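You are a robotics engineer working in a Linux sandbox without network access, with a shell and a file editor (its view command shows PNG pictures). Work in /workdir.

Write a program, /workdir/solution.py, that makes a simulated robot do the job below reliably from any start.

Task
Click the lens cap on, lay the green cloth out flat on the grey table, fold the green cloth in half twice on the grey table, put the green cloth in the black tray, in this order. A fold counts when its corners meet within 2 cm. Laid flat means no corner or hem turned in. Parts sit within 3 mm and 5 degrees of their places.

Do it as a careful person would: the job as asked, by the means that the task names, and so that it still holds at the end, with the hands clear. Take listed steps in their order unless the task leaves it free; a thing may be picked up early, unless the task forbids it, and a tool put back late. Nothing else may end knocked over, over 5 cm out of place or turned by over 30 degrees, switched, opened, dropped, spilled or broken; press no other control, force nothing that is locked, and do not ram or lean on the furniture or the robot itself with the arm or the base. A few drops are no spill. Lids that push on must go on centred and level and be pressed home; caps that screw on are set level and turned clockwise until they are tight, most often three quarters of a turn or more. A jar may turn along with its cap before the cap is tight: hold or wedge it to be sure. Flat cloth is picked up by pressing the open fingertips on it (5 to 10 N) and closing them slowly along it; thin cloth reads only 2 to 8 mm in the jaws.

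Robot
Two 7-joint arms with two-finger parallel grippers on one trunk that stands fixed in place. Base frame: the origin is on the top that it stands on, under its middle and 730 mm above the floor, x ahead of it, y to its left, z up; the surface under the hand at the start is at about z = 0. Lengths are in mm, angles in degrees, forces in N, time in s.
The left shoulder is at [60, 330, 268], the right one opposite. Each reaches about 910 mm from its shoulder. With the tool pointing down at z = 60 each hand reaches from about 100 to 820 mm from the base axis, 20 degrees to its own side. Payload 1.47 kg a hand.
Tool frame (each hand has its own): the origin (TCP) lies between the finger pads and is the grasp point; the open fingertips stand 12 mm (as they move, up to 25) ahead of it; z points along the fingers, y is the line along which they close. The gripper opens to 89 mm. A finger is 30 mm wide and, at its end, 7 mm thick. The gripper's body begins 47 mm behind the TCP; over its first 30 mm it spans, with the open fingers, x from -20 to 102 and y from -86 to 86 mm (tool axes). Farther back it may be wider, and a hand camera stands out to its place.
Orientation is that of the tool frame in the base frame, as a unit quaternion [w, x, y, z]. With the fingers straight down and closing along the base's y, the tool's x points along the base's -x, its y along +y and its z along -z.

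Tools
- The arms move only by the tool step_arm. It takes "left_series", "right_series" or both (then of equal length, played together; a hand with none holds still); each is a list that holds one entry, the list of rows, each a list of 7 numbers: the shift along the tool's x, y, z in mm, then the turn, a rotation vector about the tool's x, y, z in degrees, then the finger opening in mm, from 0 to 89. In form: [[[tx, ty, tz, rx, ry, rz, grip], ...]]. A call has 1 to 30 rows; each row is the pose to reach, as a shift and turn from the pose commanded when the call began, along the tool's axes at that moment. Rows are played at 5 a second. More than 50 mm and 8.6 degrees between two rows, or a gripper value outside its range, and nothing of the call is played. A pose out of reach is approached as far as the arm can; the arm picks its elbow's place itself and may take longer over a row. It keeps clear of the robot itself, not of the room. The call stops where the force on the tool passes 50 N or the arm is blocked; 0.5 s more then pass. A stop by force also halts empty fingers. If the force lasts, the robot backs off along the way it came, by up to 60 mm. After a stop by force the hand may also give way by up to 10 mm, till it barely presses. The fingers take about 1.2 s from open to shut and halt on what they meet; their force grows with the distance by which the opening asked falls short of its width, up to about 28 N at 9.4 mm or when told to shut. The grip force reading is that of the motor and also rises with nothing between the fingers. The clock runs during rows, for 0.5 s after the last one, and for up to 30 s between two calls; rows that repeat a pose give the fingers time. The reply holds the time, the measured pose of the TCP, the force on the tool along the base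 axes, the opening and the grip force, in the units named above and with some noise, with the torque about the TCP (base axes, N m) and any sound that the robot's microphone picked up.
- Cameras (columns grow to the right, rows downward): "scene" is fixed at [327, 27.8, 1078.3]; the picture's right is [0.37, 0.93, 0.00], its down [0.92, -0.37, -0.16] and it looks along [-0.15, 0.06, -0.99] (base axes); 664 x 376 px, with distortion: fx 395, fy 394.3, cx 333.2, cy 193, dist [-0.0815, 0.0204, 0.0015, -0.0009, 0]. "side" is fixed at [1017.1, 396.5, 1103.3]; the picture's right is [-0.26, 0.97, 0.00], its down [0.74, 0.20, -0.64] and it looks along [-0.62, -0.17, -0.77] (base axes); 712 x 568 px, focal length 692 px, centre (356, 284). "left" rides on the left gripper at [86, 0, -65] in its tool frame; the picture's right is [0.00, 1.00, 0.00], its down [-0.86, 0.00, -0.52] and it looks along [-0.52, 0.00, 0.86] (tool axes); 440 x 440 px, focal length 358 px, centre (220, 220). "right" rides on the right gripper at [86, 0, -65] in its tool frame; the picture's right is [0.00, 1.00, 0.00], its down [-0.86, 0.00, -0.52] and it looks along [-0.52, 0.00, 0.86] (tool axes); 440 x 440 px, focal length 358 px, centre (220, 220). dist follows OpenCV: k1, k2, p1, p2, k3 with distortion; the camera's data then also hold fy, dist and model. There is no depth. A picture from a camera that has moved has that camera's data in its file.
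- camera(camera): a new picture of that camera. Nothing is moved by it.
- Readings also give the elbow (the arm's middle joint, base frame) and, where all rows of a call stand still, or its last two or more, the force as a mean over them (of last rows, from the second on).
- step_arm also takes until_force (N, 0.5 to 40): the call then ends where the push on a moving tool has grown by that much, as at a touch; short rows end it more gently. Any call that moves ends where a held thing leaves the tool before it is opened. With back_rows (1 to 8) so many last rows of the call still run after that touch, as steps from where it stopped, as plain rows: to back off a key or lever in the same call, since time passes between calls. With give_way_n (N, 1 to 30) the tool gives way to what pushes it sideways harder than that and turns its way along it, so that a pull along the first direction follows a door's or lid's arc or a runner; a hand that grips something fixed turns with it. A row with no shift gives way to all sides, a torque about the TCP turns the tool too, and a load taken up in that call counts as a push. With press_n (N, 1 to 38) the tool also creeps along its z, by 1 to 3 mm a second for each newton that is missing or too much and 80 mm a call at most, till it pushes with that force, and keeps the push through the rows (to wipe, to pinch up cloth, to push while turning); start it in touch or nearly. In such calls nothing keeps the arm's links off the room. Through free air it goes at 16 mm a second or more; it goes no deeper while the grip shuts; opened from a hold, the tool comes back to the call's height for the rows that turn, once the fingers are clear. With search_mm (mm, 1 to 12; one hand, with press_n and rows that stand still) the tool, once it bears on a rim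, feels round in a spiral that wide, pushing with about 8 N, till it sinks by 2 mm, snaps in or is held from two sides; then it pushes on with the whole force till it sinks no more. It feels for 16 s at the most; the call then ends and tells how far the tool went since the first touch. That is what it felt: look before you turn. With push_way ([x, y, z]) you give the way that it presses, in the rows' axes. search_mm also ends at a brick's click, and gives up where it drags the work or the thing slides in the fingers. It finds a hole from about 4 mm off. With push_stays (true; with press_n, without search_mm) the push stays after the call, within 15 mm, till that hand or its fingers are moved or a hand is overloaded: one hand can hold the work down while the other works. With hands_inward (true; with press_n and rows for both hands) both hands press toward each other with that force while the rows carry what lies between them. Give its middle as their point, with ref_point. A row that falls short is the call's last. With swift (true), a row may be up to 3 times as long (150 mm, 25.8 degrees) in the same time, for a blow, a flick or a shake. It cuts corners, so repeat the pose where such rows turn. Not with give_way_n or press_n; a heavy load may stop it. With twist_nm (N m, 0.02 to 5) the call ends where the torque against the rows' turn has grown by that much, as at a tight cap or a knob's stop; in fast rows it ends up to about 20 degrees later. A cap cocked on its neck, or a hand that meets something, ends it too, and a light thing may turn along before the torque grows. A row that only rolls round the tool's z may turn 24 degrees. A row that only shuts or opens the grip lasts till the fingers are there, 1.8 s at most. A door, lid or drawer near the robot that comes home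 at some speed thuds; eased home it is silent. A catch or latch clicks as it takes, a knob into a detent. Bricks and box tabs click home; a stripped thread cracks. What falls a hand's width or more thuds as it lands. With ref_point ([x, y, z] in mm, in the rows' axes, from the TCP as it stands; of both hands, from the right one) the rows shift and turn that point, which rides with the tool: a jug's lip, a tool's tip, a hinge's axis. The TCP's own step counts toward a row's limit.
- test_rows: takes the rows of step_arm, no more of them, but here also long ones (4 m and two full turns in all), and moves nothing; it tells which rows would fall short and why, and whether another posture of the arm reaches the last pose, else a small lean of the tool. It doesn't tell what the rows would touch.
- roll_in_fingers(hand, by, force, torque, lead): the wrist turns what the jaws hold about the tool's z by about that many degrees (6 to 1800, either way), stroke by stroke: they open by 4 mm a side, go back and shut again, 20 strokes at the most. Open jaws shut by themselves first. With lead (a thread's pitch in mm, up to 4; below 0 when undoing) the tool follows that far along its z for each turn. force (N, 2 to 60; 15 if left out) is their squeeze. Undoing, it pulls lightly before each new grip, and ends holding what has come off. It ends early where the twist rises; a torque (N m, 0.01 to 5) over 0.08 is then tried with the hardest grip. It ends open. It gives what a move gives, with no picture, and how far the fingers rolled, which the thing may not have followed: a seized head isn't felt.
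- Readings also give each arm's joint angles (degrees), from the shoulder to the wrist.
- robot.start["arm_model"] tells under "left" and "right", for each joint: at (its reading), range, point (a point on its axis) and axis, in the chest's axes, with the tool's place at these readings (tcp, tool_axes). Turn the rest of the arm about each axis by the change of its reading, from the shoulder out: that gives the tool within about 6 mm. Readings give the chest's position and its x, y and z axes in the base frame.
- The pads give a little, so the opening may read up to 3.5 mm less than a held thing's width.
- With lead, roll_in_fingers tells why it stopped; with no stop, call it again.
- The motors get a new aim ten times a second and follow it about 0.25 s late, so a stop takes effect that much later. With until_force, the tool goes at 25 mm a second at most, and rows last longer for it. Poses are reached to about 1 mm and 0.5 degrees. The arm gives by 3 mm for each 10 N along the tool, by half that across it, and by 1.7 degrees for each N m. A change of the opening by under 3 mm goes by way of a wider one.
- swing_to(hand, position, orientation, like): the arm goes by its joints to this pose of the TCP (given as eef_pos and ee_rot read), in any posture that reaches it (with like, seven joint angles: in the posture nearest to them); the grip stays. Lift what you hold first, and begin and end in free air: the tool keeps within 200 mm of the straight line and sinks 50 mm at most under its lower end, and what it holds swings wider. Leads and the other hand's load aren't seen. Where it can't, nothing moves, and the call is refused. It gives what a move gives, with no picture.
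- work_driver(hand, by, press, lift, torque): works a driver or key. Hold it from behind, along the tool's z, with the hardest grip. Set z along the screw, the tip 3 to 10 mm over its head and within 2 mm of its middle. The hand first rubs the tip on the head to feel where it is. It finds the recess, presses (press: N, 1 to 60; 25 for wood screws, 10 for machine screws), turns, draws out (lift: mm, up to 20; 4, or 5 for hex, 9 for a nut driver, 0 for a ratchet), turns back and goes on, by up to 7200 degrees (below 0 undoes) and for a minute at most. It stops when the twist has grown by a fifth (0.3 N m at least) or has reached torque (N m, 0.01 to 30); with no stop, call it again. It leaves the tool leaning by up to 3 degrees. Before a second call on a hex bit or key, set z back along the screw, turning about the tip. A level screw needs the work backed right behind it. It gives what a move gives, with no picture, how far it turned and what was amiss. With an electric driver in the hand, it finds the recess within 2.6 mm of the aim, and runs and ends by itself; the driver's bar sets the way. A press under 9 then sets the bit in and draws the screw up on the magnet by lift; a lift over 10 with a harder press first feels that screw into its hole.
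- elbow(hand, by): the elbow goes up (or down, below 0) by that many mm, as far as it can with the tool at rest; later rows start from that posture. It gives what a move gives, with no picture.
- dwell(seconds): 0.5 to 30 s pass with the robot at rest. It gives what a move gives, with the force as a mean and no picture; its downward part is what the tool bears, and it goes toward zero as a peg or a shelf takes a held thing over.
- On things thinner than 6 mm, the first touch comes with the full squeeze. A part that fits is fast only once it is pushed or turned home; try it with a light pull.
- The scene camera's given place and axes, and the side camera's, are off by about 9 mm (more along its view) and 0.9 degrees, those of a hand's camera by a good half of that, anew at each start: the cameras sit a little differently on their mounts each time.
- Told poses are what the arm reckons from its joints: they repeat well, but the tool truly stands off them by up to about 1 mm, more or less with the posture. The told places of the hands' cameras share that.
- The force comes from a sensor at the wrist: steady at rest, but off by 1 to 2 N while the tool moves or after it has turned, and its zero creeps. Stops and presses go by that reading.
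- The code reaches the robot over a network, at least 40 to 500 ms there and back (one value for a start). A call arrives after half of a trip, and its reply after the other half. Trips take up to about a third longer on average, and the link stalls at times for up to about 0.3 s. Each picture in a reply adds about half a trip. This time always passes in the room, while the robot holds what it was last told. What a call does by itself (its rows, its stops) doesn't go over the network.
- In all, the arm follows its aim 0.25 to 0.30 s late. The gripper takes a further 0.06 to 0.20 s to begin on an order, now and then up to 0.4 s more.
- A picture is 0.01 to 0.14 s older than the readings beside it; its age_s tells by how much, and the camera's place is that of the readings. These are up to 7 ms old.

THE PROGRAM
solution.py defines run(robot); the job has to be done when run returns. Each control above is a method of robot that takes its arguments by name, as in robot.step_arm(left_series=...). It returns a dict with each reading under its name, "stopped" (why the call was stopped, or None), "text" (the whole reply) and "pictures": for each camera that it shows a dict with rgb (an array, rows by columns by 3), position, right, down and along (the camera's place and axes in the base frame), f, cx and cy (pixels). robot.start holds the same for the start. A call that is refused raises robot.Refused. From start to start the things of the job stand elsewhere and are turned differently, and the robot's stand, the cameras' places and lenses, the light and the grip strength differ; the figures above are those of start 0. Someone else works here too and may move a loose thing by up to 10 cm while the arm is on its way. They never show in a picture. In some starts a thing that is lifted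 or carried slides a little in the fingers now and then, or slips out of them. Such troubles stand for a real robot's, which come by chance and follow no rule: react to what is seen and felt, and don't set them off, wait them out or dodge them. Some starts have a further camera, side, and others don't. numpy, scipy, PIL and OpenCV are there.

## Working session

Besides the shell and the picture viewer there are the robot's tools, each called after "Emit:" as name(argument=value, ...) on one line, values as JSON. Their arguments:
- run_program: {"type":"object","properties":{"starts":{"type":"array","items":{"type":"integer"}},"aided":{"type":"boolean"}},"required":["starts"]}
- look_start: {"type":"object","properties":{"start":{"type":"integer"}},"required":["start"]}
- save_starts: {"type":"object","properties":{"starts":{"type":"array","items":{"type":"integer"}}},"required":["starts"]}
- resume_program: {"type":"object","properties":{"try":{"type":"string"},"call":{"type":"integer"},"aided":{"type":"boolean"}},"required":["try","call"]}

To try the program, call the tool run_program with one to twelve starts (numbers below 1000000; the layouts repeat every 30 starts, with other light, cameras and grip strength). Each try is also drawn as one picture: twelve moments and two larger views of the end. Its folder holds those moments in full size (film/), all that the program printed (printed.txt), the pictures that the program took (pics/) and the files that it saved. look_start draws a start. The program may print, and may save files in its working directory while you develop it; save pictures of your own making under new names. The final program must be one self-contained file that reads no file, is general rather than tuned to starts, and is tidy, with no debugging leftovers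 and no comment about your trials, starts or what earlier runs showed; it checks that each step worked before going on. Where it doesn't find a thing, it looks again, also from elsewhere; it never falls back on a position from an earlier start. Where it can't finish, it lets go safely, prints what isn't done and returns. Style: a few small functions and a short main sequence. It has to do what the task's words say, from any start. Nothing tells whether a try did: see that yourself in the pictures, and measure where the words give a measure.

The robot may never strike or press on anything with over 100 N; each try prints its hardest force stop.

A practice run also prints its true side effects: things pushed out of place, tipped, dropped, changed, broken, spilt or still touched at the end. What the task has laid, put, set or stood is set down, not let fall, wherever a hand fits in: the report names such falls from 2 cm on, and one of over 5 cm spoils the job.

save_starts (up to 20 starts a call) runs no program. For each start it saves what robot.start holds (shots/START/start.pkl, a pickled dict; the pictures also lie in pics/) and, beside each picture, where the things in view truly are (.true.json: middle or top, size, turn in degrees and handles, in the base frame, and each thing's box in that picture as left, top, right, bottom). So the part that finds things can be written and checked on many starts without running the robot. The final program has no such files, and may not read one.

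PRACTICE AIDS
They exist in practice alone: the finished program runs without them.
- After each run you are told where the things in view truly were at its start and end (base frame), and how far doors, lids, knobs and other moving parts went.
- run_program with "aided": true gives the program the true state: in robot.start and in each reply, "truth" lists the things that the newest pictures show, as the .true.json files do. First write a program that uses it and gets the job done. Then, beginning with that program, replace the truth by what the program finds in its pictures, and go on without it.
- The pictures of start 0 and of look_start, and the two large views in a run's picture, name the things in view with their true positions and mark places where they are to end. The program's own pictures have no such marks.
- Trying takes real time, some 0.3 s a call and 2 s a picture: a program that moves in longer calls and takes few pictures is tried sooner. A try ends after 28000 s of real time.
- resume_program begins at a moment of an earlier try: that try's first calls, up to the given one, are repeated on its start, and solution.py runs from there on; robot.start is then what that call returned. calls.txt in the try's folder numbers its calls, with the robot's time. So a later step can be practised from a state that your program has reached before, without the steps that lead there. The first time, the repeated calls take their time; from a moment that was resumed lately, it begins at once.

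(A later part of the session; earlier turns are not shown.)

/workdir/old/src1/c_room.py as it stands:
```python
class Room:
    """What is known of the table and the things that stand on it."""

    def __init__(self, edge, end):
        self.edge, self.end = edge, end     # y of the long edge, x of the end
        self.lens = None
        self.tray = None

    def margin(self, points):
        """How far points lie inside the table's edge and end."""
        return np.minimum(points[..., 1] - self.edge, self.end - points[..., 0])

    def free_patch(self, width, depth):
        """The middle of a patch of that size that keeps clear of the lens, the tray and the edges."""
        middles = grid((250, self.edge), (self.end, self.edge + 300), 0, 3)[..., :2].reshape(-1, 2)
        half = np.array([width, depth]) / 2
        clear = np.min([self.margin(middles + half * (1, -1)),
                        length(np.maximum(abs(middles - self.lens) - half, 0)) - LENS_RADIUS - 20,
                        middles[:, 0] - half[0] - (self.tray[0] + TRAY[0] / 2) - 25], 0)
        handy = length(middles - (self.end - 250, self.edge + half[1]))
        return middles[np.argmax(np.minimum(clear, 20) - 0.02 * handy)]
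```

```bash
cd /workdir && ls && cat mk.sh && wc -l src/* solution.py && cat src/a_rig.py
```

```text
dv.py
ed.py
ex
kin.py
lf.sh
lg.py
md.py
md0.py
mg.py
mk.sh
mont.py
mp.py
old
pics
pk.py
runs
shots
solution.py
src
start0
t1.py
t2.py
t3.py
t4.py
t5.py
t6.py
t7.py
t8.py
tl.py
v
#!/usr/bin/env bash
# mk.sh "ROUNDS=9; ..."  : practice build
cat src/[a-f]_*.py src/dev.py > solution.py
echo >> solution.py; echo "ROUNDS=9; TRIES=1; PEEKS=True; CLOTH_TOO=True; TMAX=480" >> solution.py; echo "$1" >> solution.py
python3 -c "import solution"
   202 src/a_rig.py
   225 src/b_see.py
   139 src/c_room.py
   143 src/d_cap.py
    67 src/dev.py
   313 src/e_cloth.py
    41 src/f_main.py
  1133 solution.py
  2263 total
"""Cap the lens, then spread the green cloth, fold it twice and put it in the tray.

The tray takes up the part of the table that both hands reach, so it is slid aside for the
work on the cloth and slid back at the end. Everything is seen with the left hand's camera.

Places are in the table frame: the base frame turned about z until x runs along the table's
long edge, toward the end with the tray. Lengths are in mm, angles in degrees.
"""
from collections import namedtuple
from itertools import chain, combinations, permutations

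import cv2
import numpy as np
from scipy import ndimage, optimize
from scipy.spatial.transform import Rotation, Slerp

LEFT, RIGHT = HANDS = ("left", "right")
SIDE = {LEFT: 1, RIGHT: -1}
OPEN, SHUT = 89.0, 0.0
TIP = 24.5                                      # shut fingertips ahead of the TCP
CAMERA_PLACE = np.array([86.0, 0.0, -65.0])     # in the tool frame
MOUNT_PLAY = np.array([4, 4, 8, 0.4, 0.4, 0.4])  # usual shift and turn of the camera on its mount
OVERHEAD = 600.0                                # height of the camera for an overview
REACH = 705.0                                   # from the shoulder, with the tool upright
CLOTH = 312.0                                   # side of the square cloth
PINCH, NIP = 50.0, 40.0                         # openings with which cloth is pinched up
TRAY, TRAY_HEIGHT, TRAY_FLOOR = np.array([274.0, 234.0]), 30.0, 4.0
CAP_PROFILE = ((26.5, 0), (27.5, 2), (27.5, 14), (26.5, 16))        # (radius, height)
LENS_RADIUS, LENS_HEIGHT = 28.0, 54.0
RING_RADIUS, RING_HEIGHT = 27.2, 46.0           # the bright ring round the lens
SEAT = 52.0                                     # height of the cap's rim when it is home
HOVER = 70.0                                    # and when it is carried

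Pose = namedtuple("Pose", "place turn grip", defaults=(None, None, None))


class Setback(Exception):
    """A step did not work out."""


def require(condition, otherwise):
    if not condition:
        raise Setback(otherwise)


# ---------------------------------------------------------------- geometry

def unit(angle):
    return np.array([np.cos(np.radians(angle)), np.sin(np.radians(angle))])


def axes(angle):
    return np.array([unit(angle), unit(angle + 90)])


def bearing(vector):
    return np.degrees(np.arctan2(vector[1], vector[0]))


def length(vectors):
    return np.linalg.norm(vectors, axis=-1)


def wrap(angle, period=360.0):
    return (angle + period / 2) % period - period / 2


def at(point, height):
    return np.array([point[0], point[1], height], float)


def grid(low, high, height=0.0, pitch=1.0):
    """Points of a level plane, as an array indexed [y, x]."""
    x, y = np.meshgrid(np.arange(low[0], high[0], pitch), np.arange(low[1], high[1], pitch))
    return np.stack([x, y, np.full(x.shape, height)], -1)


def circle(radius, angles):
    return np.c_[radius * unit(angles).T, np.zeros(len(angles))]


def outside(offsets, size, yaw=0.0):
    """How far offsets from a rectangle's middle lie outside it; below zero within it."""
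    beyond = abs(offsets @ axes(yaw).T) - np.divide(size, 2)
    return length(np.maximum(beyond, 0)) + np.minimum(beyond.max(-1), 0)


def aim(heading, lean=0.0):
    """Tool pointing down, its camera on the side `heading`, the fingers swung that way by `lean`."""
    return Rotation.from_euler("ZYX", [heading, -lean, 180], degrees=True)


def viewpoint(target, distance, heading, slant=0.0):
    """The pose that shows `target` clear of the fingers, the line of sight swung by `slant` to `heading`."""
    turn = aim(heading, 19 + slant)
    return Pose(target - aim(heading, slant).apply([0, 0, distance]) - turn.apply(CAMERA_PLACE), turn)


# ---------------------------------------------------------------- the robot

class Rig:
    """The robot and its newest readings, in the table frame."""

    def __init__(self, robot):
        self.robot = robot
        self.state = dict(robot.start)
        self.grip = {hand: min(OPEN, self.gap(hand)) for hand in HANDS}
        self.camera_error = np.zeros(6)         # shift and turn of the camera on its mount
        self.use_frame(0.0)

    def use_frame(self, yaw):
        self.frame = Rotation.from_euler("z", -yaw, degrees=True)
        self.ahead = wrap(-yaw)
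        self.shoulder = {hand: self.frame.apply([60, SIDE[hand] * 330, 0])[:2] for hand in HANDS}
        self.rest = Pose(at(self.shoulder[RIGHT] + 330 * unit(self.ahead), 300), aim(self.ahead))

    def call(self, tool, **arguments):
        try:
            reply = getattr(self.robot, tool)(**arguments)
        except self.robot.Refused as refusal:
            raise Setback(f"{tool} was refused: {refusal}") from refusal
        self.state.update(reply)
        return reply

    def place(self, hand):
        return self.frame.apply(self.state[hand + "_eef_pos"])

    def turn(self, hand):
        return self.frame * Rotation.from_quat(np.roll(self.state[hand + "_ee_rot"], -1))

    def gap(self, hand):
        return self.state[hand + "_finger_gap"]

    def holds(self, hand):
        return self.gap(hand) > (0.6 if self.grip[hand] == SHUT else self.grip[hand] + 8)

    def facing(self, point):
        return self.ahead + wrap(bearing(point[:2] - self.shoulder[LEFT]) - self.ahead)

    def view(self, picture):
        return View(picture, self.frame, self.camera_error)

    def look(self):
        return self.view(self.call("camera", camera=LEFT)["pictures"][LEFT])

    def series(self, waypoints):
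        """The rows for waypoints, each of which gives a Pose by hand."""
        series = {}
        for hand in waypoints[0]:
            place, back = self.place(hand), self.turn(hand).inv()
            series[hand + "_series"] = [[
                np.r_[back.apply(pose.place - place), (back * pose.turn).as_rotvec(degrees=True),
                      np.clip(pose.grip, SHUT, OPEN)].tolist() for pose in (poses[hand] for poses in waypoints)]]
        return series

    def sample(self, waypoints, step, least):
        """Cut the ways between waypoints into steps. What a Pose leaves out stays as it was."""
        last = {hand: Pose(self.place(hand), self.turn(hand), self.grip[hand]) for hand in waypoints[0]}
        for poses in waypoints:
            goal = {hand: Pose(*(old if new is None else new for old, new in zip(last[hand], poses[hand])))
                    for hand in poses}
            shift = {hand: goal[hand].place - last[hand].place for hand in poses}
            spin = {hand: (last[hand].turn.inv() * goal[hand].turn).as_rotvec() for hand in poses}
            count = np.ceil(max(max(least, length(shift[hand]) / step, np.degrees(length(spin[hand])) / 7.8)
                                for hand in poses))
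            for t in np.arange(1, count + 1) / count:
                yield {hand: Pose(last[hand].place + t * shift[hand],
                                  last[hand].turn * Rotation.from_rotvec(t * spin[hand]),
                                  (1 - t) * last[hand].grip + t * goal[hand].grip) for hand in poses}
            last = goal

    def move(self, *waypoints, step=45.0, least=1, **options):
        """Take the hands through the waypoints together; tells whether they arrived."""
        while True:
            steps = list(self.sample(waypoints, step, least))
            steps, waypoints, step, least = steps[:30], steps[30:], 49.0, 1
            stopped = self.call("step_arm", **self.series(steps), **options)["stopped"]
            self.grip.update({hand: pose.grip for hand, pose in steps[-1].items()})
            if stopped or not waypoints:
                return not stopped and all(length(self.place(hand) - pose.place) < 8
                                           for hand, pose in steps[-1].items())

    def go(self, hand, *poses, **options):
        return self.move(*({hand: pose} for pose in poses), **options)

    def can_go(self, hand, *poses):
        return "fall short" not in self.call("test_rows", **self.series([{hand: pose} for pose in poses]))["text"]

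    def rise(self, height=130.0, hands=HANDS):
        low = {hand: Pose(at(self.place(hand), height)) for hand in hands if self.place(hand)[2] < height - 5}
        if low:
            self.move(low)

    def swing(self, hand, pose):
        """Go to a pose in free air by the joints, ending elbow up with the wrist mid-range."""
        back = self.frame.inv()
        facing = wrap(bearing(pose.place[:2] - self.shoulder[hand]) - self.ahead)
        self.call("swing_to", hand=hand, position=back.apply(pose.place).tolist(),
                  orientation=np.roll((back * pose.turn).as_quat(), 1).tolist(),
                  like=[float(-SIDE[hand] * facing), -20.0, 0.0, 120.0, 0.0, 80.0, 0.0])
```

```bash
cd /workdir && cat src/e_cloth.py src/f_main.py src/dev.py 2>/dev/null || cat dev.py
```

```text
# ---------------------------------------------------------------- handling the cloth

ALONG = {LEFT: aim(-90), RIGHT: aim(-90)}                       # the fingers close along the line
ACROSS = {LEFT: aim(0), RIGHT: aim(0)}
ACROSS_REVERSED = {LEFT: aim(-180, -8), RIGHT: aim(0)}
LEANING_APART = {LEFT: aim(-180, 8), RIGHT: aim(-180, -22)}     # lets the fingertips come close together


class Hold(namedtuple("Hold", "middle line span stance opening", defaults=(PINCH,))):
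    """A level line with a hand at each end, the left one ahead; `stance` is each hand's turn from the line."""

    def poses(self, height, middle=None, roll=0.0, grip=None):
        """The poses that have the fingertips on the line, taken to that height and middle."""
        middle = self.middle if middle is None else np.array(middle)
        frame = Rotation.from_euler("ZX", [self.line, roll], degrees=True)
        return {hand: Pose(at(middle + SIDE[hand] * self.span / 2 * unit(self.line), height)
                           - (frame * turn).apply([0, 0, TIP]), frame * turn, grip)
                for hand, turn in self.stance.items()}

    def shifted(self, rig, shift=(0, 0), up=0.0, apart=0.0, grip=None):
        """The poses that the hands have now, shifted."""
        return {hand: Pose(rig.place(hand) + at(shift + SIDE[hand] * apart / 2 * unit(self.line), up), grip=grip)
                for hand in self.stance}


def hold_between(left, right, *style):
    return Hold((left + right) / 2, bearing(left - right), length(left - right), *style)


def press_on(rig, hold, roll=0.0, force=7):
    """Press the open fingertips on the cloth."""
    require(rig.move(hold.poses(110, roll=roll, grip=hold.opening)), "the hands can't get over the cloth")
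    rig.move(hold.poses(12, roll=roll), step=30)
    require(not rig.state["stopped"], "the hands met something over the cloth")
    rig.move(hold.shifted(rig), least=5, press_n=force)


def carry(rig, *waypoints, step=36.0):
    """Move with the cloth in hand, and make sure that it is still there."""
    rig.move(*waypoints, step=step)
    require(not rig.state["stopped"] and all(map(rig.holds, waypoints[0])), "the cloth is not in the fingers")


def pinch(rig, hold, sweep=0.0, roll=0.0, force=7, lift=30):
    """Close the pressed fingertips slowly along the cloth, while the hands go across their line by `sweep`."""
    slack = np.clip(hold.span - 160, 0, hold.opening - 6) if hold.stance is ALONG else 0
    press_on(rig, hold, roll, force)
    rig.move(hold.shifted(rig, sweep * unit(hold.line + 90), apart=-slack, grip=SHUT), least=6, press_n=force)
    rig.move(hold.shifted(rig), least=2, press_n=3)
    carry(rig, hold.shifted(rig, up=lift), step=15)
    return hold._replace(span=hold.span - slack)


def lay(rig, hold, end, way, hang, low):
    """Lay the cloth that hangs that far below the fingertips down along `way`, ending low over `end`."""
    start = end - (hang - low + 40) * unit(way)
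    carry(rig, hold.poses(hang + 60, start))
    PEEK(rig, 'hung')
    carry(rig, hold.poses(hang + 20, start), hold.poses(hang - 12, start + 45 * unit(way)), hold.poses(low, end),
          step=26)


def smooth_out(rig, hold, end, way):
    """Undo the pinch: back up to tip the free hem forward, then spread the fingers as they press and draw on."""
    rig.move(hold.poses(3, end - 18 * unit(way)), least=3)
    rig.move(hold.shifted(rig), least=2, press_n=7)
    rig.move(hold.shifted(rig, 30 * unit(way), grip=60), hold.shifted(rig, 55 * unit(way)), least=6, press_n=7)


def lay_diagonally(rig, room, hand):
    """Lay the cloth that hangs from one hand down across the free part of the table."""
    middle = room.free_patch(CLOTH)
    end, way = (middle + (120, 105), 39) if hand == LEFT else (middle + (-60, 130), 90)
    hold = Hold(end, way, 0, {hand: ALONG[hand]})
    carry(rig, hold.poses(330, rig.place(hand)[:2]))
    lay(rig, hold, end, way, 380 if hand == LEFT else 260, 15)
    rig.move(hold.shifted(rig, 15 * unit(way), grip=70), least=4)
    rig.rise()


def lift_taut(rig, room, hold):
    """Pinch the cloth up with both hands, and draw it taut in the air along the table; gives the new hold."""
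    hold = pinch(rig, hold)
    station = room.free_patch(CLOTH) - (0, 30)
    carry(rig, *(hold._replace(line=(1 - t) * hold.line).poses(110 + 240 * t ** 0.5, (1 - t) * hold.middle + t * station)
                 for t in np.linspace(0.1, 1, 5)))
    hold = hold._replace(middle=station, line=0)
    rig.move(hold._replace(span=min(hold.span + 150, 390)).poses(350), until_force=2)
    tips = [rig.place(hand) + rig.turn(hand).apply([0, 0, TIP]) for hand in HANDS]
    LOG('span', round(hold.span), round(length(tips[0] - tips[1])), 'gaps', rig.gap(LEFT), rig.gap(RIGHT))
    return hold._replace(span=length(tips[0] - tips[1]) - 5)


def draw_in(rig, room, hold):
    """Lower the hanging cloth beside the table and draw it in over the edge."""
    width = hold.span + (24 if hold.stance is not ALONG else 64)
    depth = min(CLOTH, CLOTH ** 2 / width)
    x, y = room.free_patch(width, depth)
    beside, end = (x, room.edge - 30), np.array([x, y + depth / 2 - 68])
    carry(rig, hold.poses(370, beside, -25), hold.poses(150, beside, -10), hold.poses(70, (x, room.edge + 20)),
          hold.poses(22, end), step=32)
    if hold.stance is ALONG:
        carry(rig, hold.poses(9, end + (0, 45)))
        rig.move(hold.shifted(rig, apart=44, grip=PINCH), least=4)
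    else:
        smooth_out(rig, hold, end, 90)


def lay_outward(rig, room, hold):
    """Lay the cloth that hangs by one side down toward the table's edge."""
    end = room.free_patch(CLOTH) - (0, CLOTH / 2 - 68)
    lay(rig, hold, end, -90, CLOTH - 60, 22)
    smooth_out(rig, hold, end, -90)


def comb(rig, room, hold, slack):
    """Slide the cloth out by its far side until the near side hangs down and falls open, and slide it back taut."""
    press_on(rig, hold)
    x, y = room.free_patch(CLOTH)
    height = rig.place(RIGHT)[2] - TIP
    for middle in ((x, room.edge + 150), (x, y + CLOTH / 2 - 36)):
        rig.move(hold._replace(line=0, span=hold.span + slack).poses(height, middle), step=14, press_n=7)


def set_down(rig, room):
    """After a setback: lay down what the hands still hold of the cloth, and open them."""
    holding = [hand for hand in HANDS if rig.holds(hand) and rig.place(hand)[2] > 70][:1]
    rig.move({hand: Pose(grip=36) for hand in HANDS if hand not in holding})
    rig.rise()
    if holding == [LEFT]:
        rig.go(RIGHT, rig.rest)
    elif holding:
        rig.go(LEFT, Pose(at(rig.shoulder[LEFT] + (400, -100), 300), aim(0)))
    for hand in holding:
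        lay_diagonally(rig, room, hand)


# ---------------------------------------------------------------- spreading the cloth

def pinch_point(cloth, room, near, closing, opening, spare=6.0, cover=0.62):
    """The point closest to `near` where both fingertips land on cloth that lies firm, with some to spare."""
    points = near + grid((-90, -90), (91, 91), 0, 2)[..., :2].reshape(-1, 2)
    points = points[(cloth.cover(points) > 0.5) & (room.off_lens(points, (134, 40), closing) > 2)]
    for offset in (-opening / 2 - spare, -opening / 2, 0, opening / 2, opening / 2 + spare):
        tip = points[:, None] + np.c_[np.full(15, offset), np.linspace(-14, 14, 15)] @ axes(closing)
        firm = (room.margin(tip) > -5) | (room.off_tray(tip) < 0)
        points = points[((cloth.cover(tip) * firm).mean(1) > cover) & (abs(room.off_tray(tip) + 5).min(1) > 14)]
    return points[np.argmin(length(points - near))] if len(points) else None


def hold_at_ends(rig, cloth, room, start, end, across):
    """The hold near two places of the outline; None if the hands can't take it."""
    line = wrap(bearing(end - start) - 35, 180) + 35
    bite = (line + 90, PINCH, 11, 0.85) if across else (line, NIP)
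    right, left = (pinch_point(cloth, room, place, *bite) for place in sorted((start, end), key=unit(line).dot))
    if left is None or right is None or not 235 < length(right - rig.shoulder[RIGHT]) < REACH:
        return None
    if not across:
        stance, least_span, least_reach = ALONG, 165, 225
    elif line < min(80, rig.facing(left) + 155):
        stance, least_span, least_reach = ACROSS, 190, 235
    else:
        stance, least_span, least_reach = ACROSS_REVERSED, 240, 200
    hold = hold_between(left, right, stance, bite[1])
    return hold if hold.span > least_span and least_reach < length(left - rig.shoulder[LEFT]) < REACH else None


def hems(cloth, held_side):
    """(merit, start, end) of the stretches of the outline that look like a free hem, best first."""
    choices = []
    for first, last in permutations(cloth.bends, 2):
        points = cloth.stretch(first, last)
        chord = points[-1] - points[0]
        share, outward = length(chord) / CLOTH, unit(bearing(chord) - 90)
        worse, better = sorted([cloth.bends[first], cloth.bends[last]])
        merit = (np.interp(share, (0.64, 0.92, 0.97), (0.64, 0.92, 0.97 + 1.2 * cloth.spread ** 3)) + better + 0.6 * worse
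                 - abs((points - points[0]) @ outward).max() / 40 - 0.7 * (outward @ held_side > 0.8))
        if 0.64 < share < 1.08 and merit > 0.7:
            choices.append((merit, points[0], points[-1]))
    return sorted(choices, key=lambda choice: -choice[0])[:12]


def far_pairs(cloth, random):
    """(0, one, other) of the outline's tips that lie far apart and look most like corners, best first."""
    tips = list(cloth.bends)
    tips = [tips[k] for k in cv2.convexHull(cloth.outline[tips].astype(np.float32), returnPoints=False)[:, 0]]
    pairs = sorted(combinations(tips, 2), reverse=True, key=lambda pair: random.uniform(0, 0.15) + 0.3 * sum(
        map(cloth.bends.get, pair)) + length(np.subtract(*cloth.outline[list(pair)])) / CLOTH)
    return [(0, *cloth.outline[list(pair)]) for pair in pairs[:12]]


def corner_hold(rig, cloth, room, held_side, random):
    """The left hand's hold on what looks most like a free corner."""
    def merit(index):
        arm = cloth.outline[index] - cloth.middle
        return cloth.bends[index] + (length(arm) - arm @ held_side) / 400 + random.uniform(0, 0.15)

    for index in sorted(cloth.bends, key=merit, reverse=True):
        corner = cloth.outline[index]
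        inward = cloth.outline[length(cloth.outline - corner) < 50].mean(0) - corner
        heading = rig.facing(corner) + wrap(bearing(inward) - rig.facing(corner), 180)
        point = pinch_point(cloth, room, corner, heading + 90, NIP)
        if point is not None and 235 < length(point - rig.shoulder[LEFT]) < REACH:
            return Hold(point, heading, 0, {LEFT: aim(0)}, NIP)
    raise Setback("the cloth offers no hold")


def spread_once(rig, room, cloth, last_move, stuck, random):
    """Take the cloth by a hem, by two tips or else by a corner, and lay it down anew; gives the name of the move."""
    held_side = np.array({"corner": unit(39), "in": (0, 1), "out": (0, -1)}.get(last_move, (0, 0)))
    for merit, start, end in [] if stuck else hems(cloth, held_side) + far_pairs(cloth, random):
        slack = CLOTH - length(end - start)
        whole = merit > 1.6 and slack < 25 and cloth.spread > 0.6
        hold = hold_at_ends(rig, cloth, room, start, end, whole)
        if hold is None:
            continue
        near_side = (end - start) @ unit(hold.line) > 0
        DEBUG(cloth, hold, f"{merit:.2f} {length(end - start):.0f}")
        if whole and not near_side and abs(hold.line) < 20 and cloth.spread > 0.75 and last_move != "comb":
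            comb(rig, room, hold, max(slack, 0))
            return "comb"
        if whole and near_side:
            lay_outward(rig, room, lift_taut(rig, room, hold))
            return "out"
        draw_in(rig, room, lift_taut(rig, room, hold))
        return "in"
    hold = corner_hold(rig, cloth, room, held_side, random)
    DEBUG(cloth, hold, "corner")
    pinch(rig, hold)
    lay_diagonally(rig, room, LEFT)
    return "corner"


def spread_cloth(rig, room):
    """Work on the cloth until it lies flat as a whole square; gives its outline."""
    random, move, spreads = np.random.default_rng(0), None, []
    for _ in range(ROUNDS):
        cloth = first_found((overview(rig, room, x) for x in (None, 250)), Cloth, "the cloth")
        whole = (0.96 * CLOTH, 1.05 * CLOTH)
        if cloth.spread > 0.95 and cloth.is_rectangle(whole, whole, 9):
            DEBUG(cloth, None, "flat")
            return cloth
        if rig.state["t"] > TMAX: break  # DEV
        spreads = [cloth.spread] if move == "corner" else spreads + [cloth.spread]
        stuck = (move == "in" and cloth.spread < 0.3
                 or len(spreads) > 3 and max(spreads[-3:]) < min(spreads[-4] + 0.08, 0.65))
        try:
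            move = spread_once(rig, room, cloth, move, stuck, random)
        except Setback as setback:
            print("Trying again:", setback)
            move = None
            set_down(rig, room)
    DEBUG(Cloth(overview(rig, room)), None, "last")
    raise Setback("the cloth won't lie flat")


# ---------------------------------------------------------------- folding the cloth and putting it away

def fold(rig, room, hold, crease, way, force=7):
    """Pinch up both ends of the fold line, so that the halves hang together, and lay them down along `way`."""
    pinch(rig, hold, force=force)
    hang = CLOTH / 2 - hold.opening / 2
    carry(rig, hold.poses(hang + 60), step=22)
    hold = hold._replace(line=(way + 90) % 180)
    lay(rig, hold, crease - (hold.opening / 2 + 20) * unit(way), way, hang, 16)
    carry(rig, hold.poses(10, crease - (hold.opening / 2 + 3) * unit(way)), step=10)
    LOG('gaps', rig.gap(LEFT), rig.gap(RIGHT))
    rig.move(hold.poses(10, crease, grip=36), least=4)
    return Cloth(overview(rig, room), 6)


def fold_twice(rig, room, cloth):
    left, right = cloth.side_middles(0)
    inset = 9 * unit(bearing(left - right))
    cloth = fold(rig, room, hold_between(left - inset, right + inset, ACROSS), (room.end - 215, room.edge + 25), -90)
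    DEBUG(cloth, None, "fold1")
    CHECK(cloth.is_rectangle((145, 168), (300, 326), 10), "the first fold is not even")

    far, near = cloth.side_middles(90)
    inset = 20 * unit(bearing(far - near))
    opening, force = [(50, 5), (50, 10), (70, 5), (70, 10)][VARIANT % 4]
    LOG('fold variant', opening, force)
    cloth = fold(rig, room, hold_between(far - inset, near + inset, LEANING_APART, opening), (room.end - 345, room.edge + 95), 180, force)
    DEBUG(cloth, None, "fold2")
    CHECK(cloth.is_rectangle((145, 172), (145, 172), 12), "the second fold is not even")
    return cloth


def put_in_tray(rig, room, cloth):
    """Scoop the last crease up against a finger that pins the layers, and draw the cloth low over the tray's rim."""
    room.tray = find_tray(overview(rig, room, 300), room.tray)
    crease, hems_side = cloth.side_middles(180)
    way = bearing(crease - hems_side)
    bite = [30, 48][VARIANT // 4 % 2]
    LOG('carry variant', bite)
    opening = bite + 12
    hold = Hold(crease - (bite - opening / 2) * unit(way), wrap(way - 90), 116, LEANING_APART, opening)
    pinch(rig, hold, sweep=2 - opening / 2, roll=-5, lift=12)
    PEEK(rig, 'pinched')
    LOG('gaps', rig.gap(LEFT), rig.gap(RIGHT))
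    hold, (x, y, _) = hold._replace(line=90), room.tray
    carry(rig, hold.poses(42, (x + TRAY[0] / 2 + 25, y)), hold.poses(42, (x + TRAY[0] / 2 - 25, y)),
          hold.poses(24, (x + 40, y)), step=10)
    PEEK(rig, 'rim')
    carry(rig, hold.poses(15, (x - 60, y)), step=10)
    PEEK(rig, 'laid')
    rig.move(hold.shifted(rig, (-20, 0), grip=40), least=4)
    cloth = Cloth(overview(rig, room, 250), 12)
    DEBUG(cloth, None, "tray")
    CHECK(cloth.is_rectangle((145, 172), (145, 172), 12) and room.off_tray(cloth.outline).max() < 0,
          "the cloth doesn't lie neatly in the tray")


# ---------------------------------------------------------------- the job

def persist(tries, step, rig, *arguments, recover=None):
    """Do a step, and after a setback do it again."""
    for remaining in range(tries - 1, -1, -1):
        try:
            return step(rig, *arguments)
        except Setback as setback:
            if not remaining:
                raise
            print("Trying again:", setback)
            if recover:
                recover(rig, *arguments)


def fold_and_put_away(rig, room):
    put_in_tray(rig, room, fold_twice(rig, room, spread_cloth(rig, room)))


def let_go(rig):
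    """Lower what the hands hold until it rests, open them and lift them clear."""
    for hand in filter(rig.holds, HANDS):
        rig.go(hand, Pose(at(rig.place(hand), 30)), until_force=5)
        rig.go(hand, Pose(grip=rig.gap(hand) + 25))
    rig.rise(170)


def run(robot):
    rig = Rig(robot)
    to_do = ["click the cap on", "spread the cloth, fold it and put it in the tray", "slide the tray back"]
    try:
        room = persist(3, explore, rig)
        persist(8, cap_lens, rig, room)
        to_do.pop(0)
        persist(3, park_tray, rig, room, recover=set_down)
        if CLOTH_TOO: persist(TRIES, fold_and_put_away, rig, room, recover=set_down)
        to_do.pop(0)
        persist(3, return_tray, rig, room, recover=set_down)
    except Setback as setback:
        print(f"Gave up, as {setback}. Not done: {'; '.join(to_do)}.")
        let_go(rig)

# ======== practice wrapper
import builtins, pickle, time, traceback
def LOG(*a):
    with open('log.txt','a') as f: builtins.print('#',*a,file=f)
def _w(s):
    with open('log.txt','a') as f: f.write(s+'\n')
print=LOG
_F=Rotation.from_euler('z',-45,degrees=True)
class Spy:
    def __init__(s,r):
        s.r=r; s.start=r.start; s.Refused=r.Refused; s.T={}; s.n=0; s.t0=time.time(); s.see(r.start); s.pic=None
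        global SPY; SPY=s
    def see(s,rep):
        for x in rep.get('truth') or []: s.T[x['name']]=x
    def own(s):
        t=s.T.get('green cloth')
        return (_F.apply(t['own_corners']).round().astype(int).tolist(),t['lies_open'],t['top_z']) if t else None
    def __getattr__(s,name):
        def f(**kw):
            try: rep=getattr(s.r,name)(**kw)
            except s.r.Refused as e:
                _w(f'REFUSED {name} {e}'); raise
            s.n+=1; s.see(rep)
            opt={k:v for k,v in kw.items() if not k.endswith('series') and k not in('position','orientation','like','push_way')}
            hs=[h for h in HANDS if h+'_series' in kw or kw.get('hand')==h]
            if name=='camera':
                s.pic=rep['pictures'][kw['camera']]; _w(f"{s.n} cam {kw['camera']}")
                p=dict(s.pic); p['rgb']=cv2.imencode('.png',np.asarray(p['rgb']))[1]
                pickle.dump((p,dict(s.T),{k:v for k,v in s.last.items() if k not in('pictures','truth','text')}),open(f"p{s.n:03d}_{kw['camera']}.pkl",'wb'))
            elif name!='test_rows':
                s.last=rep
                for h in hs: _w(f"{s.n} [{time.time()-s.t0:.0f}s t={rep['t']}] {h} {_F.apply(rep[h+'_eef_pos']).round(1).tolist()} F {_F.apply(rep[h+'_wrist_force']).round(1).tolist()} T {_F.apply(rep[h+'_ft_torque']).round(2).tolist()} gap {rep[h+'_finger_gap']} {rep[h+'_finger_force']} q {np.round(rep[h+'_joint angles']).astype(int).tolist()} E {_F.apply(rep[h+'_elbow']).round().astype(int).tolist()} {opt or ''}")
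            e=[l for l in rep['text'].split('\n') if not l.startswith(('left_','right_','chest','t:','left joints allow','right joints allow','taken','stops so far','hardest press'))]
            if e: _w(f'{s.n}  >> '+' | '.join(e).replace("the force on the tool changed by as much as was asked; the commanded pose now lies on the row's line, as far along as the tool got","felt"))
            return rep
        return f
def DEBUG(cloth,hold,tag):
    o=SPY.own()
    im=np.nan_to_num(cloth.image)[...,::-1].astype(np.uint8).copy()
    P=lambda p: tuple(np.round(np.array(p[:2])-cloth.origin).astype(int).tolist())
    if hold:
        for h,p in hold.poses(0).items():
            c=(p.place+p.turn.apply([0,0,TIP]))[:2]
            A=axes(bearing(p.turn.apply([1,0,0])))
            for k in(-hold.opening/2-3,hold.opening/2+3): cv2.line(im,P(c+(-15,k)@A),P(c+(15,k)@A),(255,0,0) if h==LEFT else (0,0,255),3)
    d=''
    if o:
        for c in o[0]: cv2.circle(im,P(c),6,(0,255,255),1)
        c=np.array(o[0],float)
        if tag.startswith(('fold','tray')): d=np.sort([length(c[i]-c[j]) for i in range(4) for j in range(i)]).round().astype(int).tolist()
    im=im[::-1][100:620].copy()
    cv2.putText(im,f'{SPY.n} {tag} {cloth.spread:.2f}',(60,im.shape[0]-12),0,1.2,(0,255,255),2)
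    cv2.imwrite(f'd{SPY.n:03d}.jpg',im)
    _w(f'CLOTH {SPY.n} t={SPY.last["t"]:.0f} {tag} sp {cloth.spread:.2f} | {o} {d}')
def PEEK(rig,tag):
    if SPY.T and PEEKS:
        rig.call('camera',camera='side' if 'side' in SPY.start['pictures'] else 'scene'); c=np.array(SPY.own()[0]); _w(f'PEEK {SPY.n} {tag} {SPY.own()} max {length(c[:,None]-c).max():.0f}')
def CHECK(ok,why):
    if not ok: LOG('CHECK FAILS',why)
_run=run
def run(robot):
    global VARIANT,NIP
    s=Spy(robot); s.last=robot.start; VARIANT=int(abs(robot.start['right_eef_pos'][2])*10)
    NIP=[50,40,32][VARIANT//8%3]; LOG('NIP',NIP)
    try: _run(s)
    except Exception: LOG('CRASH',traceback.format_exc())
```

```bash
cd /workdir && cat src/b_see.py src/c_room.py
```

```text
# ---------------------------------------------------------------- pictures

class View:
    """A picture with its geometry, put right by the error of the camera's mount."""

    def __init__(self, picture, frame, error):
        self.picture = picture
        self.rgb = np.asarray(picture["rgb"], np.float32)
        told = frame.apply([picture[key] for key in ("right", "down", "along")])
        self.place = frame.apply(picture["position"]) + error[:3] @ told
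        self.axes = Rotation.from_rotvec(error[3:], degrees=True).as_matrix() @ told

    def project(self, points):
        local = (points - self.place) @ self.axes.T
        centre = np.array([self.picture["cx"], self.picture["cy"]]) - 0.5
        return centre + self.picture["f"] * local[..., :2] / np.maximum(local[..., 2:], 1.0)

    def colours(self, points):
        """The colours seen at a 2-d array of points; NaN outside the picture."""
        pixels = self.project(points).astype(np.float32)
        return cv2.remap(self.rgb, pixels[..., 0], pixels[..., 1], cv2.INTER_LINEAR, borderValue=(np.nan,) * 3)

    def shades(self, points):
        """Log brightness at a 2-d array of points; NaN where the cloth hides them."""
        rgb = self.colours(points)
        return np.where(is_green(rgb), np.nan, np.log(rgb.mean(-1) + 15))


def is_green(rgb):
    red, green, blue = np.moveaxis(rgb, -1, 0)
    return (green > 1.3 * red + 3) & (green > 1.2 * blue + 3)


def largest_outline(mask):
    outlines, _ = cv2.findContours(mask.astype(np.uint8), cv2.RETR_EXTERNAL, cv2.CHAIN_APPROX_NONE)
    return max(outlines, key=cv2.contourArea)[:, 0] if outlines else None


def find_cap(view, near, within, arc=180):
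    """The middle of the red cap's lower rim, from its silhouette; None if it is not that near.

    The silhouette is used as far as `arc` to both sides of its top, which is the near side of the rim.
    """
    red, green, blue = np.moveaxis(cv2.GaussianBlur(view.rgb, (0, 0), 0.7), -1, 0)
    excess = red - np.maximum(green, blue)
    labels, _ = ndimage.label((excess > 0.36 * red + 4) & (green < 1.3 * blue + 12))
    within_edge = excess > np.maximum(0.42 * ndimage.maximum_filter(excess, 7), 7)
    shell = np.concatenate([circle(radius, np.arange(0, 360, 4)) + (0, 0, z) for radius, z in CAP_PROFILE])
    ways = unit(np.linspace(-arc, arc, 25) - 90)
    area = cv2.contourArea(cv2.convexHull(view.project(near + shell).astype(np.float32)))
    for label in 1 + np.flatnonzero(np.bincount(labels.ravel())[1:] > 0.3 * area):
        mask = ndimage.binary_dilation(labels == label, iterations=3) & within_edge
        extent = (largest_outline(mask) @ ways).max(0) + 0.3
        fit = optimize.least_squares(lambda p: (view.project(at(p, near[2]) + shell) @ ways).max(0) - extent,
                                     near[:2], loss="soft_l1", f_scale=0.7)
        whole = mask[1:-1, 1:-1].sum() == mask.sum()
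        if whole and np.median(abs(fit.fun)) < 0.6 + 0.02 * area ** 0.5 and length(fit.x - near[:2]) < within:
            return at(fit.x, near[2])
    return None


def find_lens(view, room):
    """The foot of the lens, by its dark front rim with the lighter table all round; None if it is not in view."""
    feet = grid(view.place[:2] - 400, view.place[:2] + 400, 0, 2)
    table, top = view.shades(feet), view.shades(feet + (0, 0, LENS_HEIGHT))

    def around(shade, radius):
        steps = np.round(circle(radius / 2, np.arange(0, 360, 15))).astype(int)
        return np.array([np.roll(shade, (y, x), (0, 1)) for x, y, _ in steps])

    beside = np.fmax(around(table, LENS_RADIUS + 7), around(top, LENS_RADIUS + 7))
    score = np.sort(np.nan_to_num(beside - around(top, LENS_RADIUS - 3.5)), 0)[1:4].mean(0)
    score[(room.margin(feet) < 10) | (room.off_tray(feet[..., :2]) < 10) | (length(feet) < 110)] = 0
    foot = feet.reshape(-1, 3)[score.argmax()]
    LOG('lens', foot.round(), score.max().round(2), score[length(feet - foot) > 50].max().round(2))
    return foot if score.max() > 0.28 else None


def find_ring(view, near, within):
    """The middle of the bright ring round the lens, from close by; None if it is not that near."""
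    arc = circle(RING_RADIUS, bearing(view.place[:2] - near[:2]) + np.linspace(-62, 62, 49))

    def contrast(middles):
        below, on, above = (view.shades(middles[:, None] + arc + (0, 0, z)) for z in (-3.5, 0, 3.5))
        return np.nan_to_num(on - np.maximum(below, above)).mean(1)

    def off_ring(middle, rays):
        return length(view.place + rays * (middle[2] - view.place[2]) / rays[:, 2:] - middle) - RING_RADIUS

    middles = grid(near[:2] - within, near[:2] + within, RING_HEIGHT).reshape(-1, 3)
    middle = middles[np.argmax(contrast(middles))]
    across = np.outer(np.linspace(-4, 4, 41), (0, 0, 1))
    for _ in range(6):
        shade = np.nan_to_num(view.colours(middle + arc[:, None] + across).mean(-1))
        weight = np.maximum(shade - (shade.max(1) + shade.min(1))[:, None] / 2, 1e-6)
        crest = middle + arc + weight @ across / weight.sum(1)[:, None]
        middle = optimize.least_squares(off_ring, middle, args=(crest - view.place,), loss="cauchy", f_scale=0.3).x
    return middle if contrast(middle[None])[0] > 0.4 and abs(middle[2] - RING_HEIGHT) < 16 else None


def find_tray(view, near):
    """(x, y, yaw) of the dark rectangle of the tray's rim."""
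    ends = np.array([(1, 1), (-1, 1), (-1, -1), (1, -1)])
    rim = np.concatenate([np.linspace(a, b, 20)[2:-2] for a, b in zip(ends, np.roll(ends, -1, 0))])

    def best_fit(middle, within, yaws, band):
        middles = grid(middle - within, middle + within, TRAY_HEIGHT, within / 20).reshape(-1, 1, 3)
        out, dark = (np.array([view.shades(middles + (rim * TRAY / 2 + step * np.trunc(rim)) @ axes(yaw) @ np.eye(2, 3))
                               for yaw in yaws]) for step in (band, -band))
        scores = np.clip(np.nan_to_num(out - dark), -0.3, 1.2).mean(-1)
        row, column = np.unravel_index(scores.argmax(), scores.shape)
        return at(middles[column, 0], wrap(yaws[row], 180)), scores.max()

    tray, _ = best_fit(near[:2], 200, np.arange(-90, 90, 6), 12)
    tray, score = best_fit(tray[:2], 40, tray[2] + np.r_[-6:7, 84:97], 3)
    LOG('tray', tray.round(1), round(score, 2))
    require(score > 0.2, "the tray is not in sight")
    return tray


def find_table(views, middle):
    """(yaw, y of the edge, x of the end) of the table's corner, which is greyer than the floor."""
    points = grid(middle - 340, middle + 340, 0, 4)
    rgb = np.array([view.colours(points) for view in views])
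    tint = np.log(rgb + 5) @ (-0.5, 1, -0.5)
    usable = (rgb.mean(-1) > 0.45 * np.nanmedian(rgb)) & (abs(tint) < 0.2) & (length(points[..., :2] - middle) < 340)
    places = np.broadcast_to(points[..., :2], usable.shape + (2,))[usable] - middle
    tint = np.clip(tint[usable] - np.percentile(tint[usable], 30), 0, 0.06)
    angles, steps = np.arange(0, 360, 0.5), []
    for angle in angles:
        bins = ((places @ unit(angle) + 340) / 2).astype(int)
        profile = np.bincount(bins, tint, 340) / (np.bincount(bins, None, 340) + 20)
        steps.append(ndimage.gaussian_filter1d(profile, 2, order=1))
    best, offsets = np.max(steps, 1), 2 * np.argmax(steps, 1) - 339 + middle @ unit(angles)
    end = np.argmax(np.minimum(best, np.roll(best, 180)) + 0.5 * (best + np.roll(best, 180)))
    return angles[end], 4 - offsets[end - 180], offsets[end] - 4


class Cloth:
    """The cloth's outline on the table, as one overview shows it."""

    def __init__(self, view, height=2.0):
        self.origin = np.round(view.place[:2]) - 380
        image = view.colours(grid(self.origin, self.origin + 760, height))
        self.image = image  # DEV
        mask = ndimage.binary_opening(is_green(cv2.GaussianBlur(image, (0, 0), 0.8)))
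        pixels = largest_outline(ndimage.binary_closing(mask, iterations=2))
        require(pixels is not None and cv2.contourArea(pixels) > 4000, "the cloth is not in sight")
        if cv2.contourArea(pixels, oriented=True) < 0:
            pixels = pixels[::-1].copy()
        self.mask = cv2.fillPoly(np.zeros(mask.shape, np.float32), [pixels], 1.0)
        self.outline = pixels + self.origin         # runs anticlockwise
        self.middle = np.argwhere(self.mask).mean(0)[::-1] + self.origin
        self.spread = self.mask.sum() / CLOTH ** 2
        roughness = self.roughness(np.nan_to_num(np.log(image[..., 1] + 5)))
        bends = {int(np.argmin(length(pixels - bend))) for bend in cv2.approxPolyDP(pixels, 4, True)[:, 0]}
        # For each bend of the outline: how much it looks like one of the cloth's own corners, 0 to 1.
        self.bends = {k: self.squareness(k) / (1 + (roughness[pixels[k, 1], pixels[k, 0]] / 0.022) ** 2)
                      for k in bends}

    def roughness(self, shade):
        """How much the shading varies round each point, as it does over creases."""
        core = ndimage.binary_erosion(self.mask, iterations=4).astype(np.float32)

        def blur(values, sigma):
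            return cv2.GaussianBlur(values * core, (0, 0), sigma) / (cv2.GaussianBlur(core, (0, 0), sigma) + 1e-6)

        return blur(np.hypot(*np.gradient(blur(shade, 2))), 22)

    def squareness(self, index):
        """1 where the outline makes a crisp right angle, falling to 0 for other shapes."""
        arms, misfit = np.roll(self.outline, -index, 0) - self.outline[index], 0.0
        for reach, usual, tolerance in ((14, 100, 24), (45, 94, 16), (70, 93, 35)):
            far = arms[length(arms) >= min(reach, length(arms).max())]
            misfit += (((bearing(far[-1]) - bearing(far[0])) % 360 - usual) / tolerance) ** 2
        return np.exp(-misfit)

    def cover(self, points):
        return ndimage.map_coordinates(self.mask, np.moveaxis(points - self.origin, -1, 0)[::-1], order=1)

    def stretch(self, first, last):
        """The outline from one index on to another."""
        return np.roll(self.outline, -first, 0)[:(last - first) % len(self.outline) + 1]

    def quadrangle(self):
        """Corners of the four straight sides that fit the outline best, anticlockwise."""
        corners = cv2.boxPoints(cv2.minAreaRect(self.outline.astype(np.float32))).astype(float)
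        for _ in range(3):
            sides = np.roll(corners, -1, 0) - corners
            offsets = self.outline[:, None] - corners
            share = (offsets * sides).sum(-1) / length(sides) ** 2
            nearest = np.argmin(length(offsets - np.clip(share, 0, 1)[..., None] * sides), 1)
            lines = []
            for k in range(4):
                points = self.outline[(nearest == k) & (abs(share[:, k] - 0.5) < 0.46)]
                if len(points) < 10:
                    return corners
                dx, dy, x, y = cv2.fitLine(points.astype(np.float32), cv2.DIST_HUBER, 0, 0.01, 0.01).ravel()
                lines.append([dy, -dx, dx * y - dy * x])
            meets = np.cross(np.roll(lines, 1, 0), lines)
            if abs(meets[:, 2]).min() < 0.5:
                return corners
            corners = meets[:, :2] / meets[:, 2:]
        return corners

    def is_rectangle(self, short, long, slack):
        """Whether the outline is a rectangle with sides in those ranges, to within `slack`."""
        corners = self.quadrangle()
        sides = np.sort(length(np.roll(corners, -1, 0) - corners))
        cut_off = length(self.outline[:, None] - corners).min(0).max()
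        stray = max(abs(cv2.pointPolygonTest(corners.astype(np.float32), point.tolist(), True))
                    for point in self.outline)
        LOG('rect', sides.round().astype(int).tolist(), round(cut_off), round(stray))
        return (short[0] < sides[0] and sides[1] < short[1] and long[0] < sides[2] and sides[3] < long[1]
                and max(cut_off, stray) < slack)

    def side_middles(self, way):
        """The middles of the two sides that face along and against `way`."""
        corners = self.quadrangle()
        middles = (corners + np.roll(corners, -1, 0)) / 2
        across = middles - np.roll(middles, 2, 0)
        k = np.argmax(across @ unit(way) / length(across))
        return middles[k], middles[k - 2]


# ---------------------------------------------------------------- the table and what stands on it

class Room:
    """What is known of the table and the things on it."""

    def __init__(self, edge, end, tray):
        self.edge, self.end = edge, end     # y of the long edge, x of the end
        self.tray = tray
        self.tray_home = None
        self.lens = None

    def margin(self, points):
        """How far points lie inside the table's edge and end."""
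        return np.minimum(points[..., 1] - self.edge, self.end - points[..., 0])

    def off_tray(self, points):
        return outside(points - self.tray[:2], TRAY, self.tray[2])

    def off_lens(self, middles, size, yaw=0.0):
        """How far rectangles with those middles keep off the lens."""
        return outside(self.lens[:2] - middles, size, yaw) - LENS_RADIUS

    def free_patch(self, width, depth=CLOTH):
        """The middle of a patch of that size that keeps clear of the lens, the tray and the edges."""
        middles = grid((self.end - 400, self.edge), (self.end, self.edge + 300), 0, 3)[..., :2].reshape(-1, 2)
        clear = np.min([self.margin(middles + (width / 2, -depth / 2)),
                        (self.off_lens(middles, (width, depth + 40)) - 10) / 2,
                        middles[:, 0] - width / 2 - (self.tray[0] + TRAY[0] / 2) - 15], 0)
        handy = length(middles - (self.end - 200, self.edge + depth / 2))
        return middles[np.argmax(np.minimum(clear, 10) - 0.02 * handy)]


def lookouts(rig):
    """Overviews from one place after another in front of the left arm."""
    for turn, radius in ((10, 280), (-40, 280), (35, 300), (-20, 430), (-75, 300), (-10, 240)):
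        heading = rig.ahead + turn
        rig.swing(LEFT, viewpoint(at(rig.shoulder[LEFT] + radius * unit(heading), 0), OVERHEAD, heading, -8))
        yield rig.look()


def first_found(views, find, what):
    for view in views:
        try:
            found = find(view)
        except Setback:
            continue
        if found is not None:
            return found
    raise Setback(f"{what} is nowhere to be seen")


def mount_error(frame, *marks):
    """The error of the camera's mount that makes views agree. Each mark is a list of (view, place seen)."""
    def misfit(guess):
        rays = [View(view.picture, frame, guess[:6]).project(at(place, seen[2])) - view.project(seen)
                for place, sightings in zip(guess[6:].reshape(-1, 2), marks) for view, seen in sightings]
        return np.r_[guess[:6] / MOUNT_PLAY, np.ravel(rays) / 0.3]

    fit = optimize.least_squares(misfit, np.r_[np.zeros(6), np.ravel([sightings[0][1][:2] for sightings in marks])])
    LOG('mount', fit.x.round(2), (0.3 * fit.fun[6:]).round(1))
    require(abs(fit.fun).max() < 6, "the views don't agree")
    return fit.x[:6]


def explore(rig):
    """Look round: find the cloth, the table's corner beside it and the tray, and calibrate the camera."""
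    rig.use_frame(0.0)
    rig.camera_error = np.zeros(6)
    rig.swing(RIGHT, rig.rest)
    further = lookouts(rig)
    around = [next(further), next(further)]
    middle = first_found(chain(around[::-1], further), Cloth, "the cloth").middle
    above = []
    for turn in (-80, -15, 55):
        rig.go(LEFT, viewpoint(at(middle, 0), OVERHEAD, rig.facing(middle) + turn))
        above.append(rig.look())
    caps = ((view, find_cap(view, at(view.place, 0), 700)) for view in around + above)
    marks = [(view, at(Cloth(view).middle, 2)) for view in above], [pair for pair in caps if pair[1] is not None]
    rig.camera_error = mount_error(rig.frame, *filter(None, marks))
    yaw, edge, end = find_table([rig.view(view.picture) for view in above], middle)
    LOG('table', yaw, round(edge), round(end))
    rig.use_frame(yaw)
    view = rig.view(above[1].picture)
    room = Room(edge, end, find_tray(view, view.place))
    require(min(room.margin(np.array([room.tray[:2], *rig.shoulder.values()]))) > 0, "the table's edges are unclear")
    return room


def overview(rig, room, x=None):
    """Look down on the strip along the table's edge, with the right hand out of the way."""
    rig.rise()
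    above = viewpoint(np.array([room.end - 280 if x is None else x, room.edge + 160, 0]), OVERHEAD, -90)
    poses = {LEFT: above._replace(grip=OPEN), RIGHT: rig.rest}
    rig.move(poses)
    for hand, pose in poses.items():
        if abs(rig.state[hand + "_joint angles"][2]) > 8 or length(rig.place(hand) - pose.place) > 8:
            rig.swing(hand, pose)       # undoes the drift of the elbow
    view = rig.look()
    cap = find_cap(view, at(room.lens, SEAT), 150)
    if cap is not None:
        room.lens = cap
    return view


def slide_tray(rig, room, route):
    """Take the tray by its near wall and slide it through the places (x, y, yaw) of the route."""
    def on_wall(tray, height=36.0):
        return Pose(at(tray[:2] + (-30, -TRAY[1] / 2 + 1) @ axes(tray[2]), height), aim(tray[2]))

    require(rig.go(RIGHT, on_wall(room.tray, 130)._replace(grip=30), on_wall(room.tray, 62))
            and rig.go(RIGHT, on_wall(room.tray), until_force=8), "the fingers don't get down to the tray's wall")
    rig.go(RIGHT, Pose(grip=SHUT))
    require(rig.holds(RIGHT), "the fingers missed the tray's wall")
    rig.go(RIGHT, *map(on_wall, route), step=25)
    rig.go(RIGHT, Pose(grip=24))
    room.tray = find_tray(overview(rig, room, max(route[-1][0], 300)), route[-1])
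    require(length(room.tray[:2] - route[-1][:2]) < 20 and abs(room.tray[2] - route[-1][2]) < 8,
            "the tray didn't come along")


def tray_lane(room):
    """The y along which the tray passes the lens."""
    return np.clip(room.lens[1] - TRAY[1] / 2 - LENS_RADIUS - 20, room.edge + 40, room.edge + 90)


def park_tray(rig, room):
    x, _, yaw = room.tray = find_tray(overview(rig, room), room.tray)
    if room.tray_home is None:
        room.tray_home = room.tray
    lane = tray_lane(room)
    slide_tray(rig, room, np.array([(x, lane, yaw / 2), (x - 60, lane, 0), (room.end - 535, lane, 0)]))


def return_tray(rig, room):
    room.tray = find_tray(overview(rig, room, max(room.tray[0], 300)), room.tray)
    (x, _, yaw), lane = room.tray_home, tray_lane(room)
    slide_tray(rig, room, np.array([(x - 60, lane, 0), (x, lane, yaw / 2), room.tray_home]))
```

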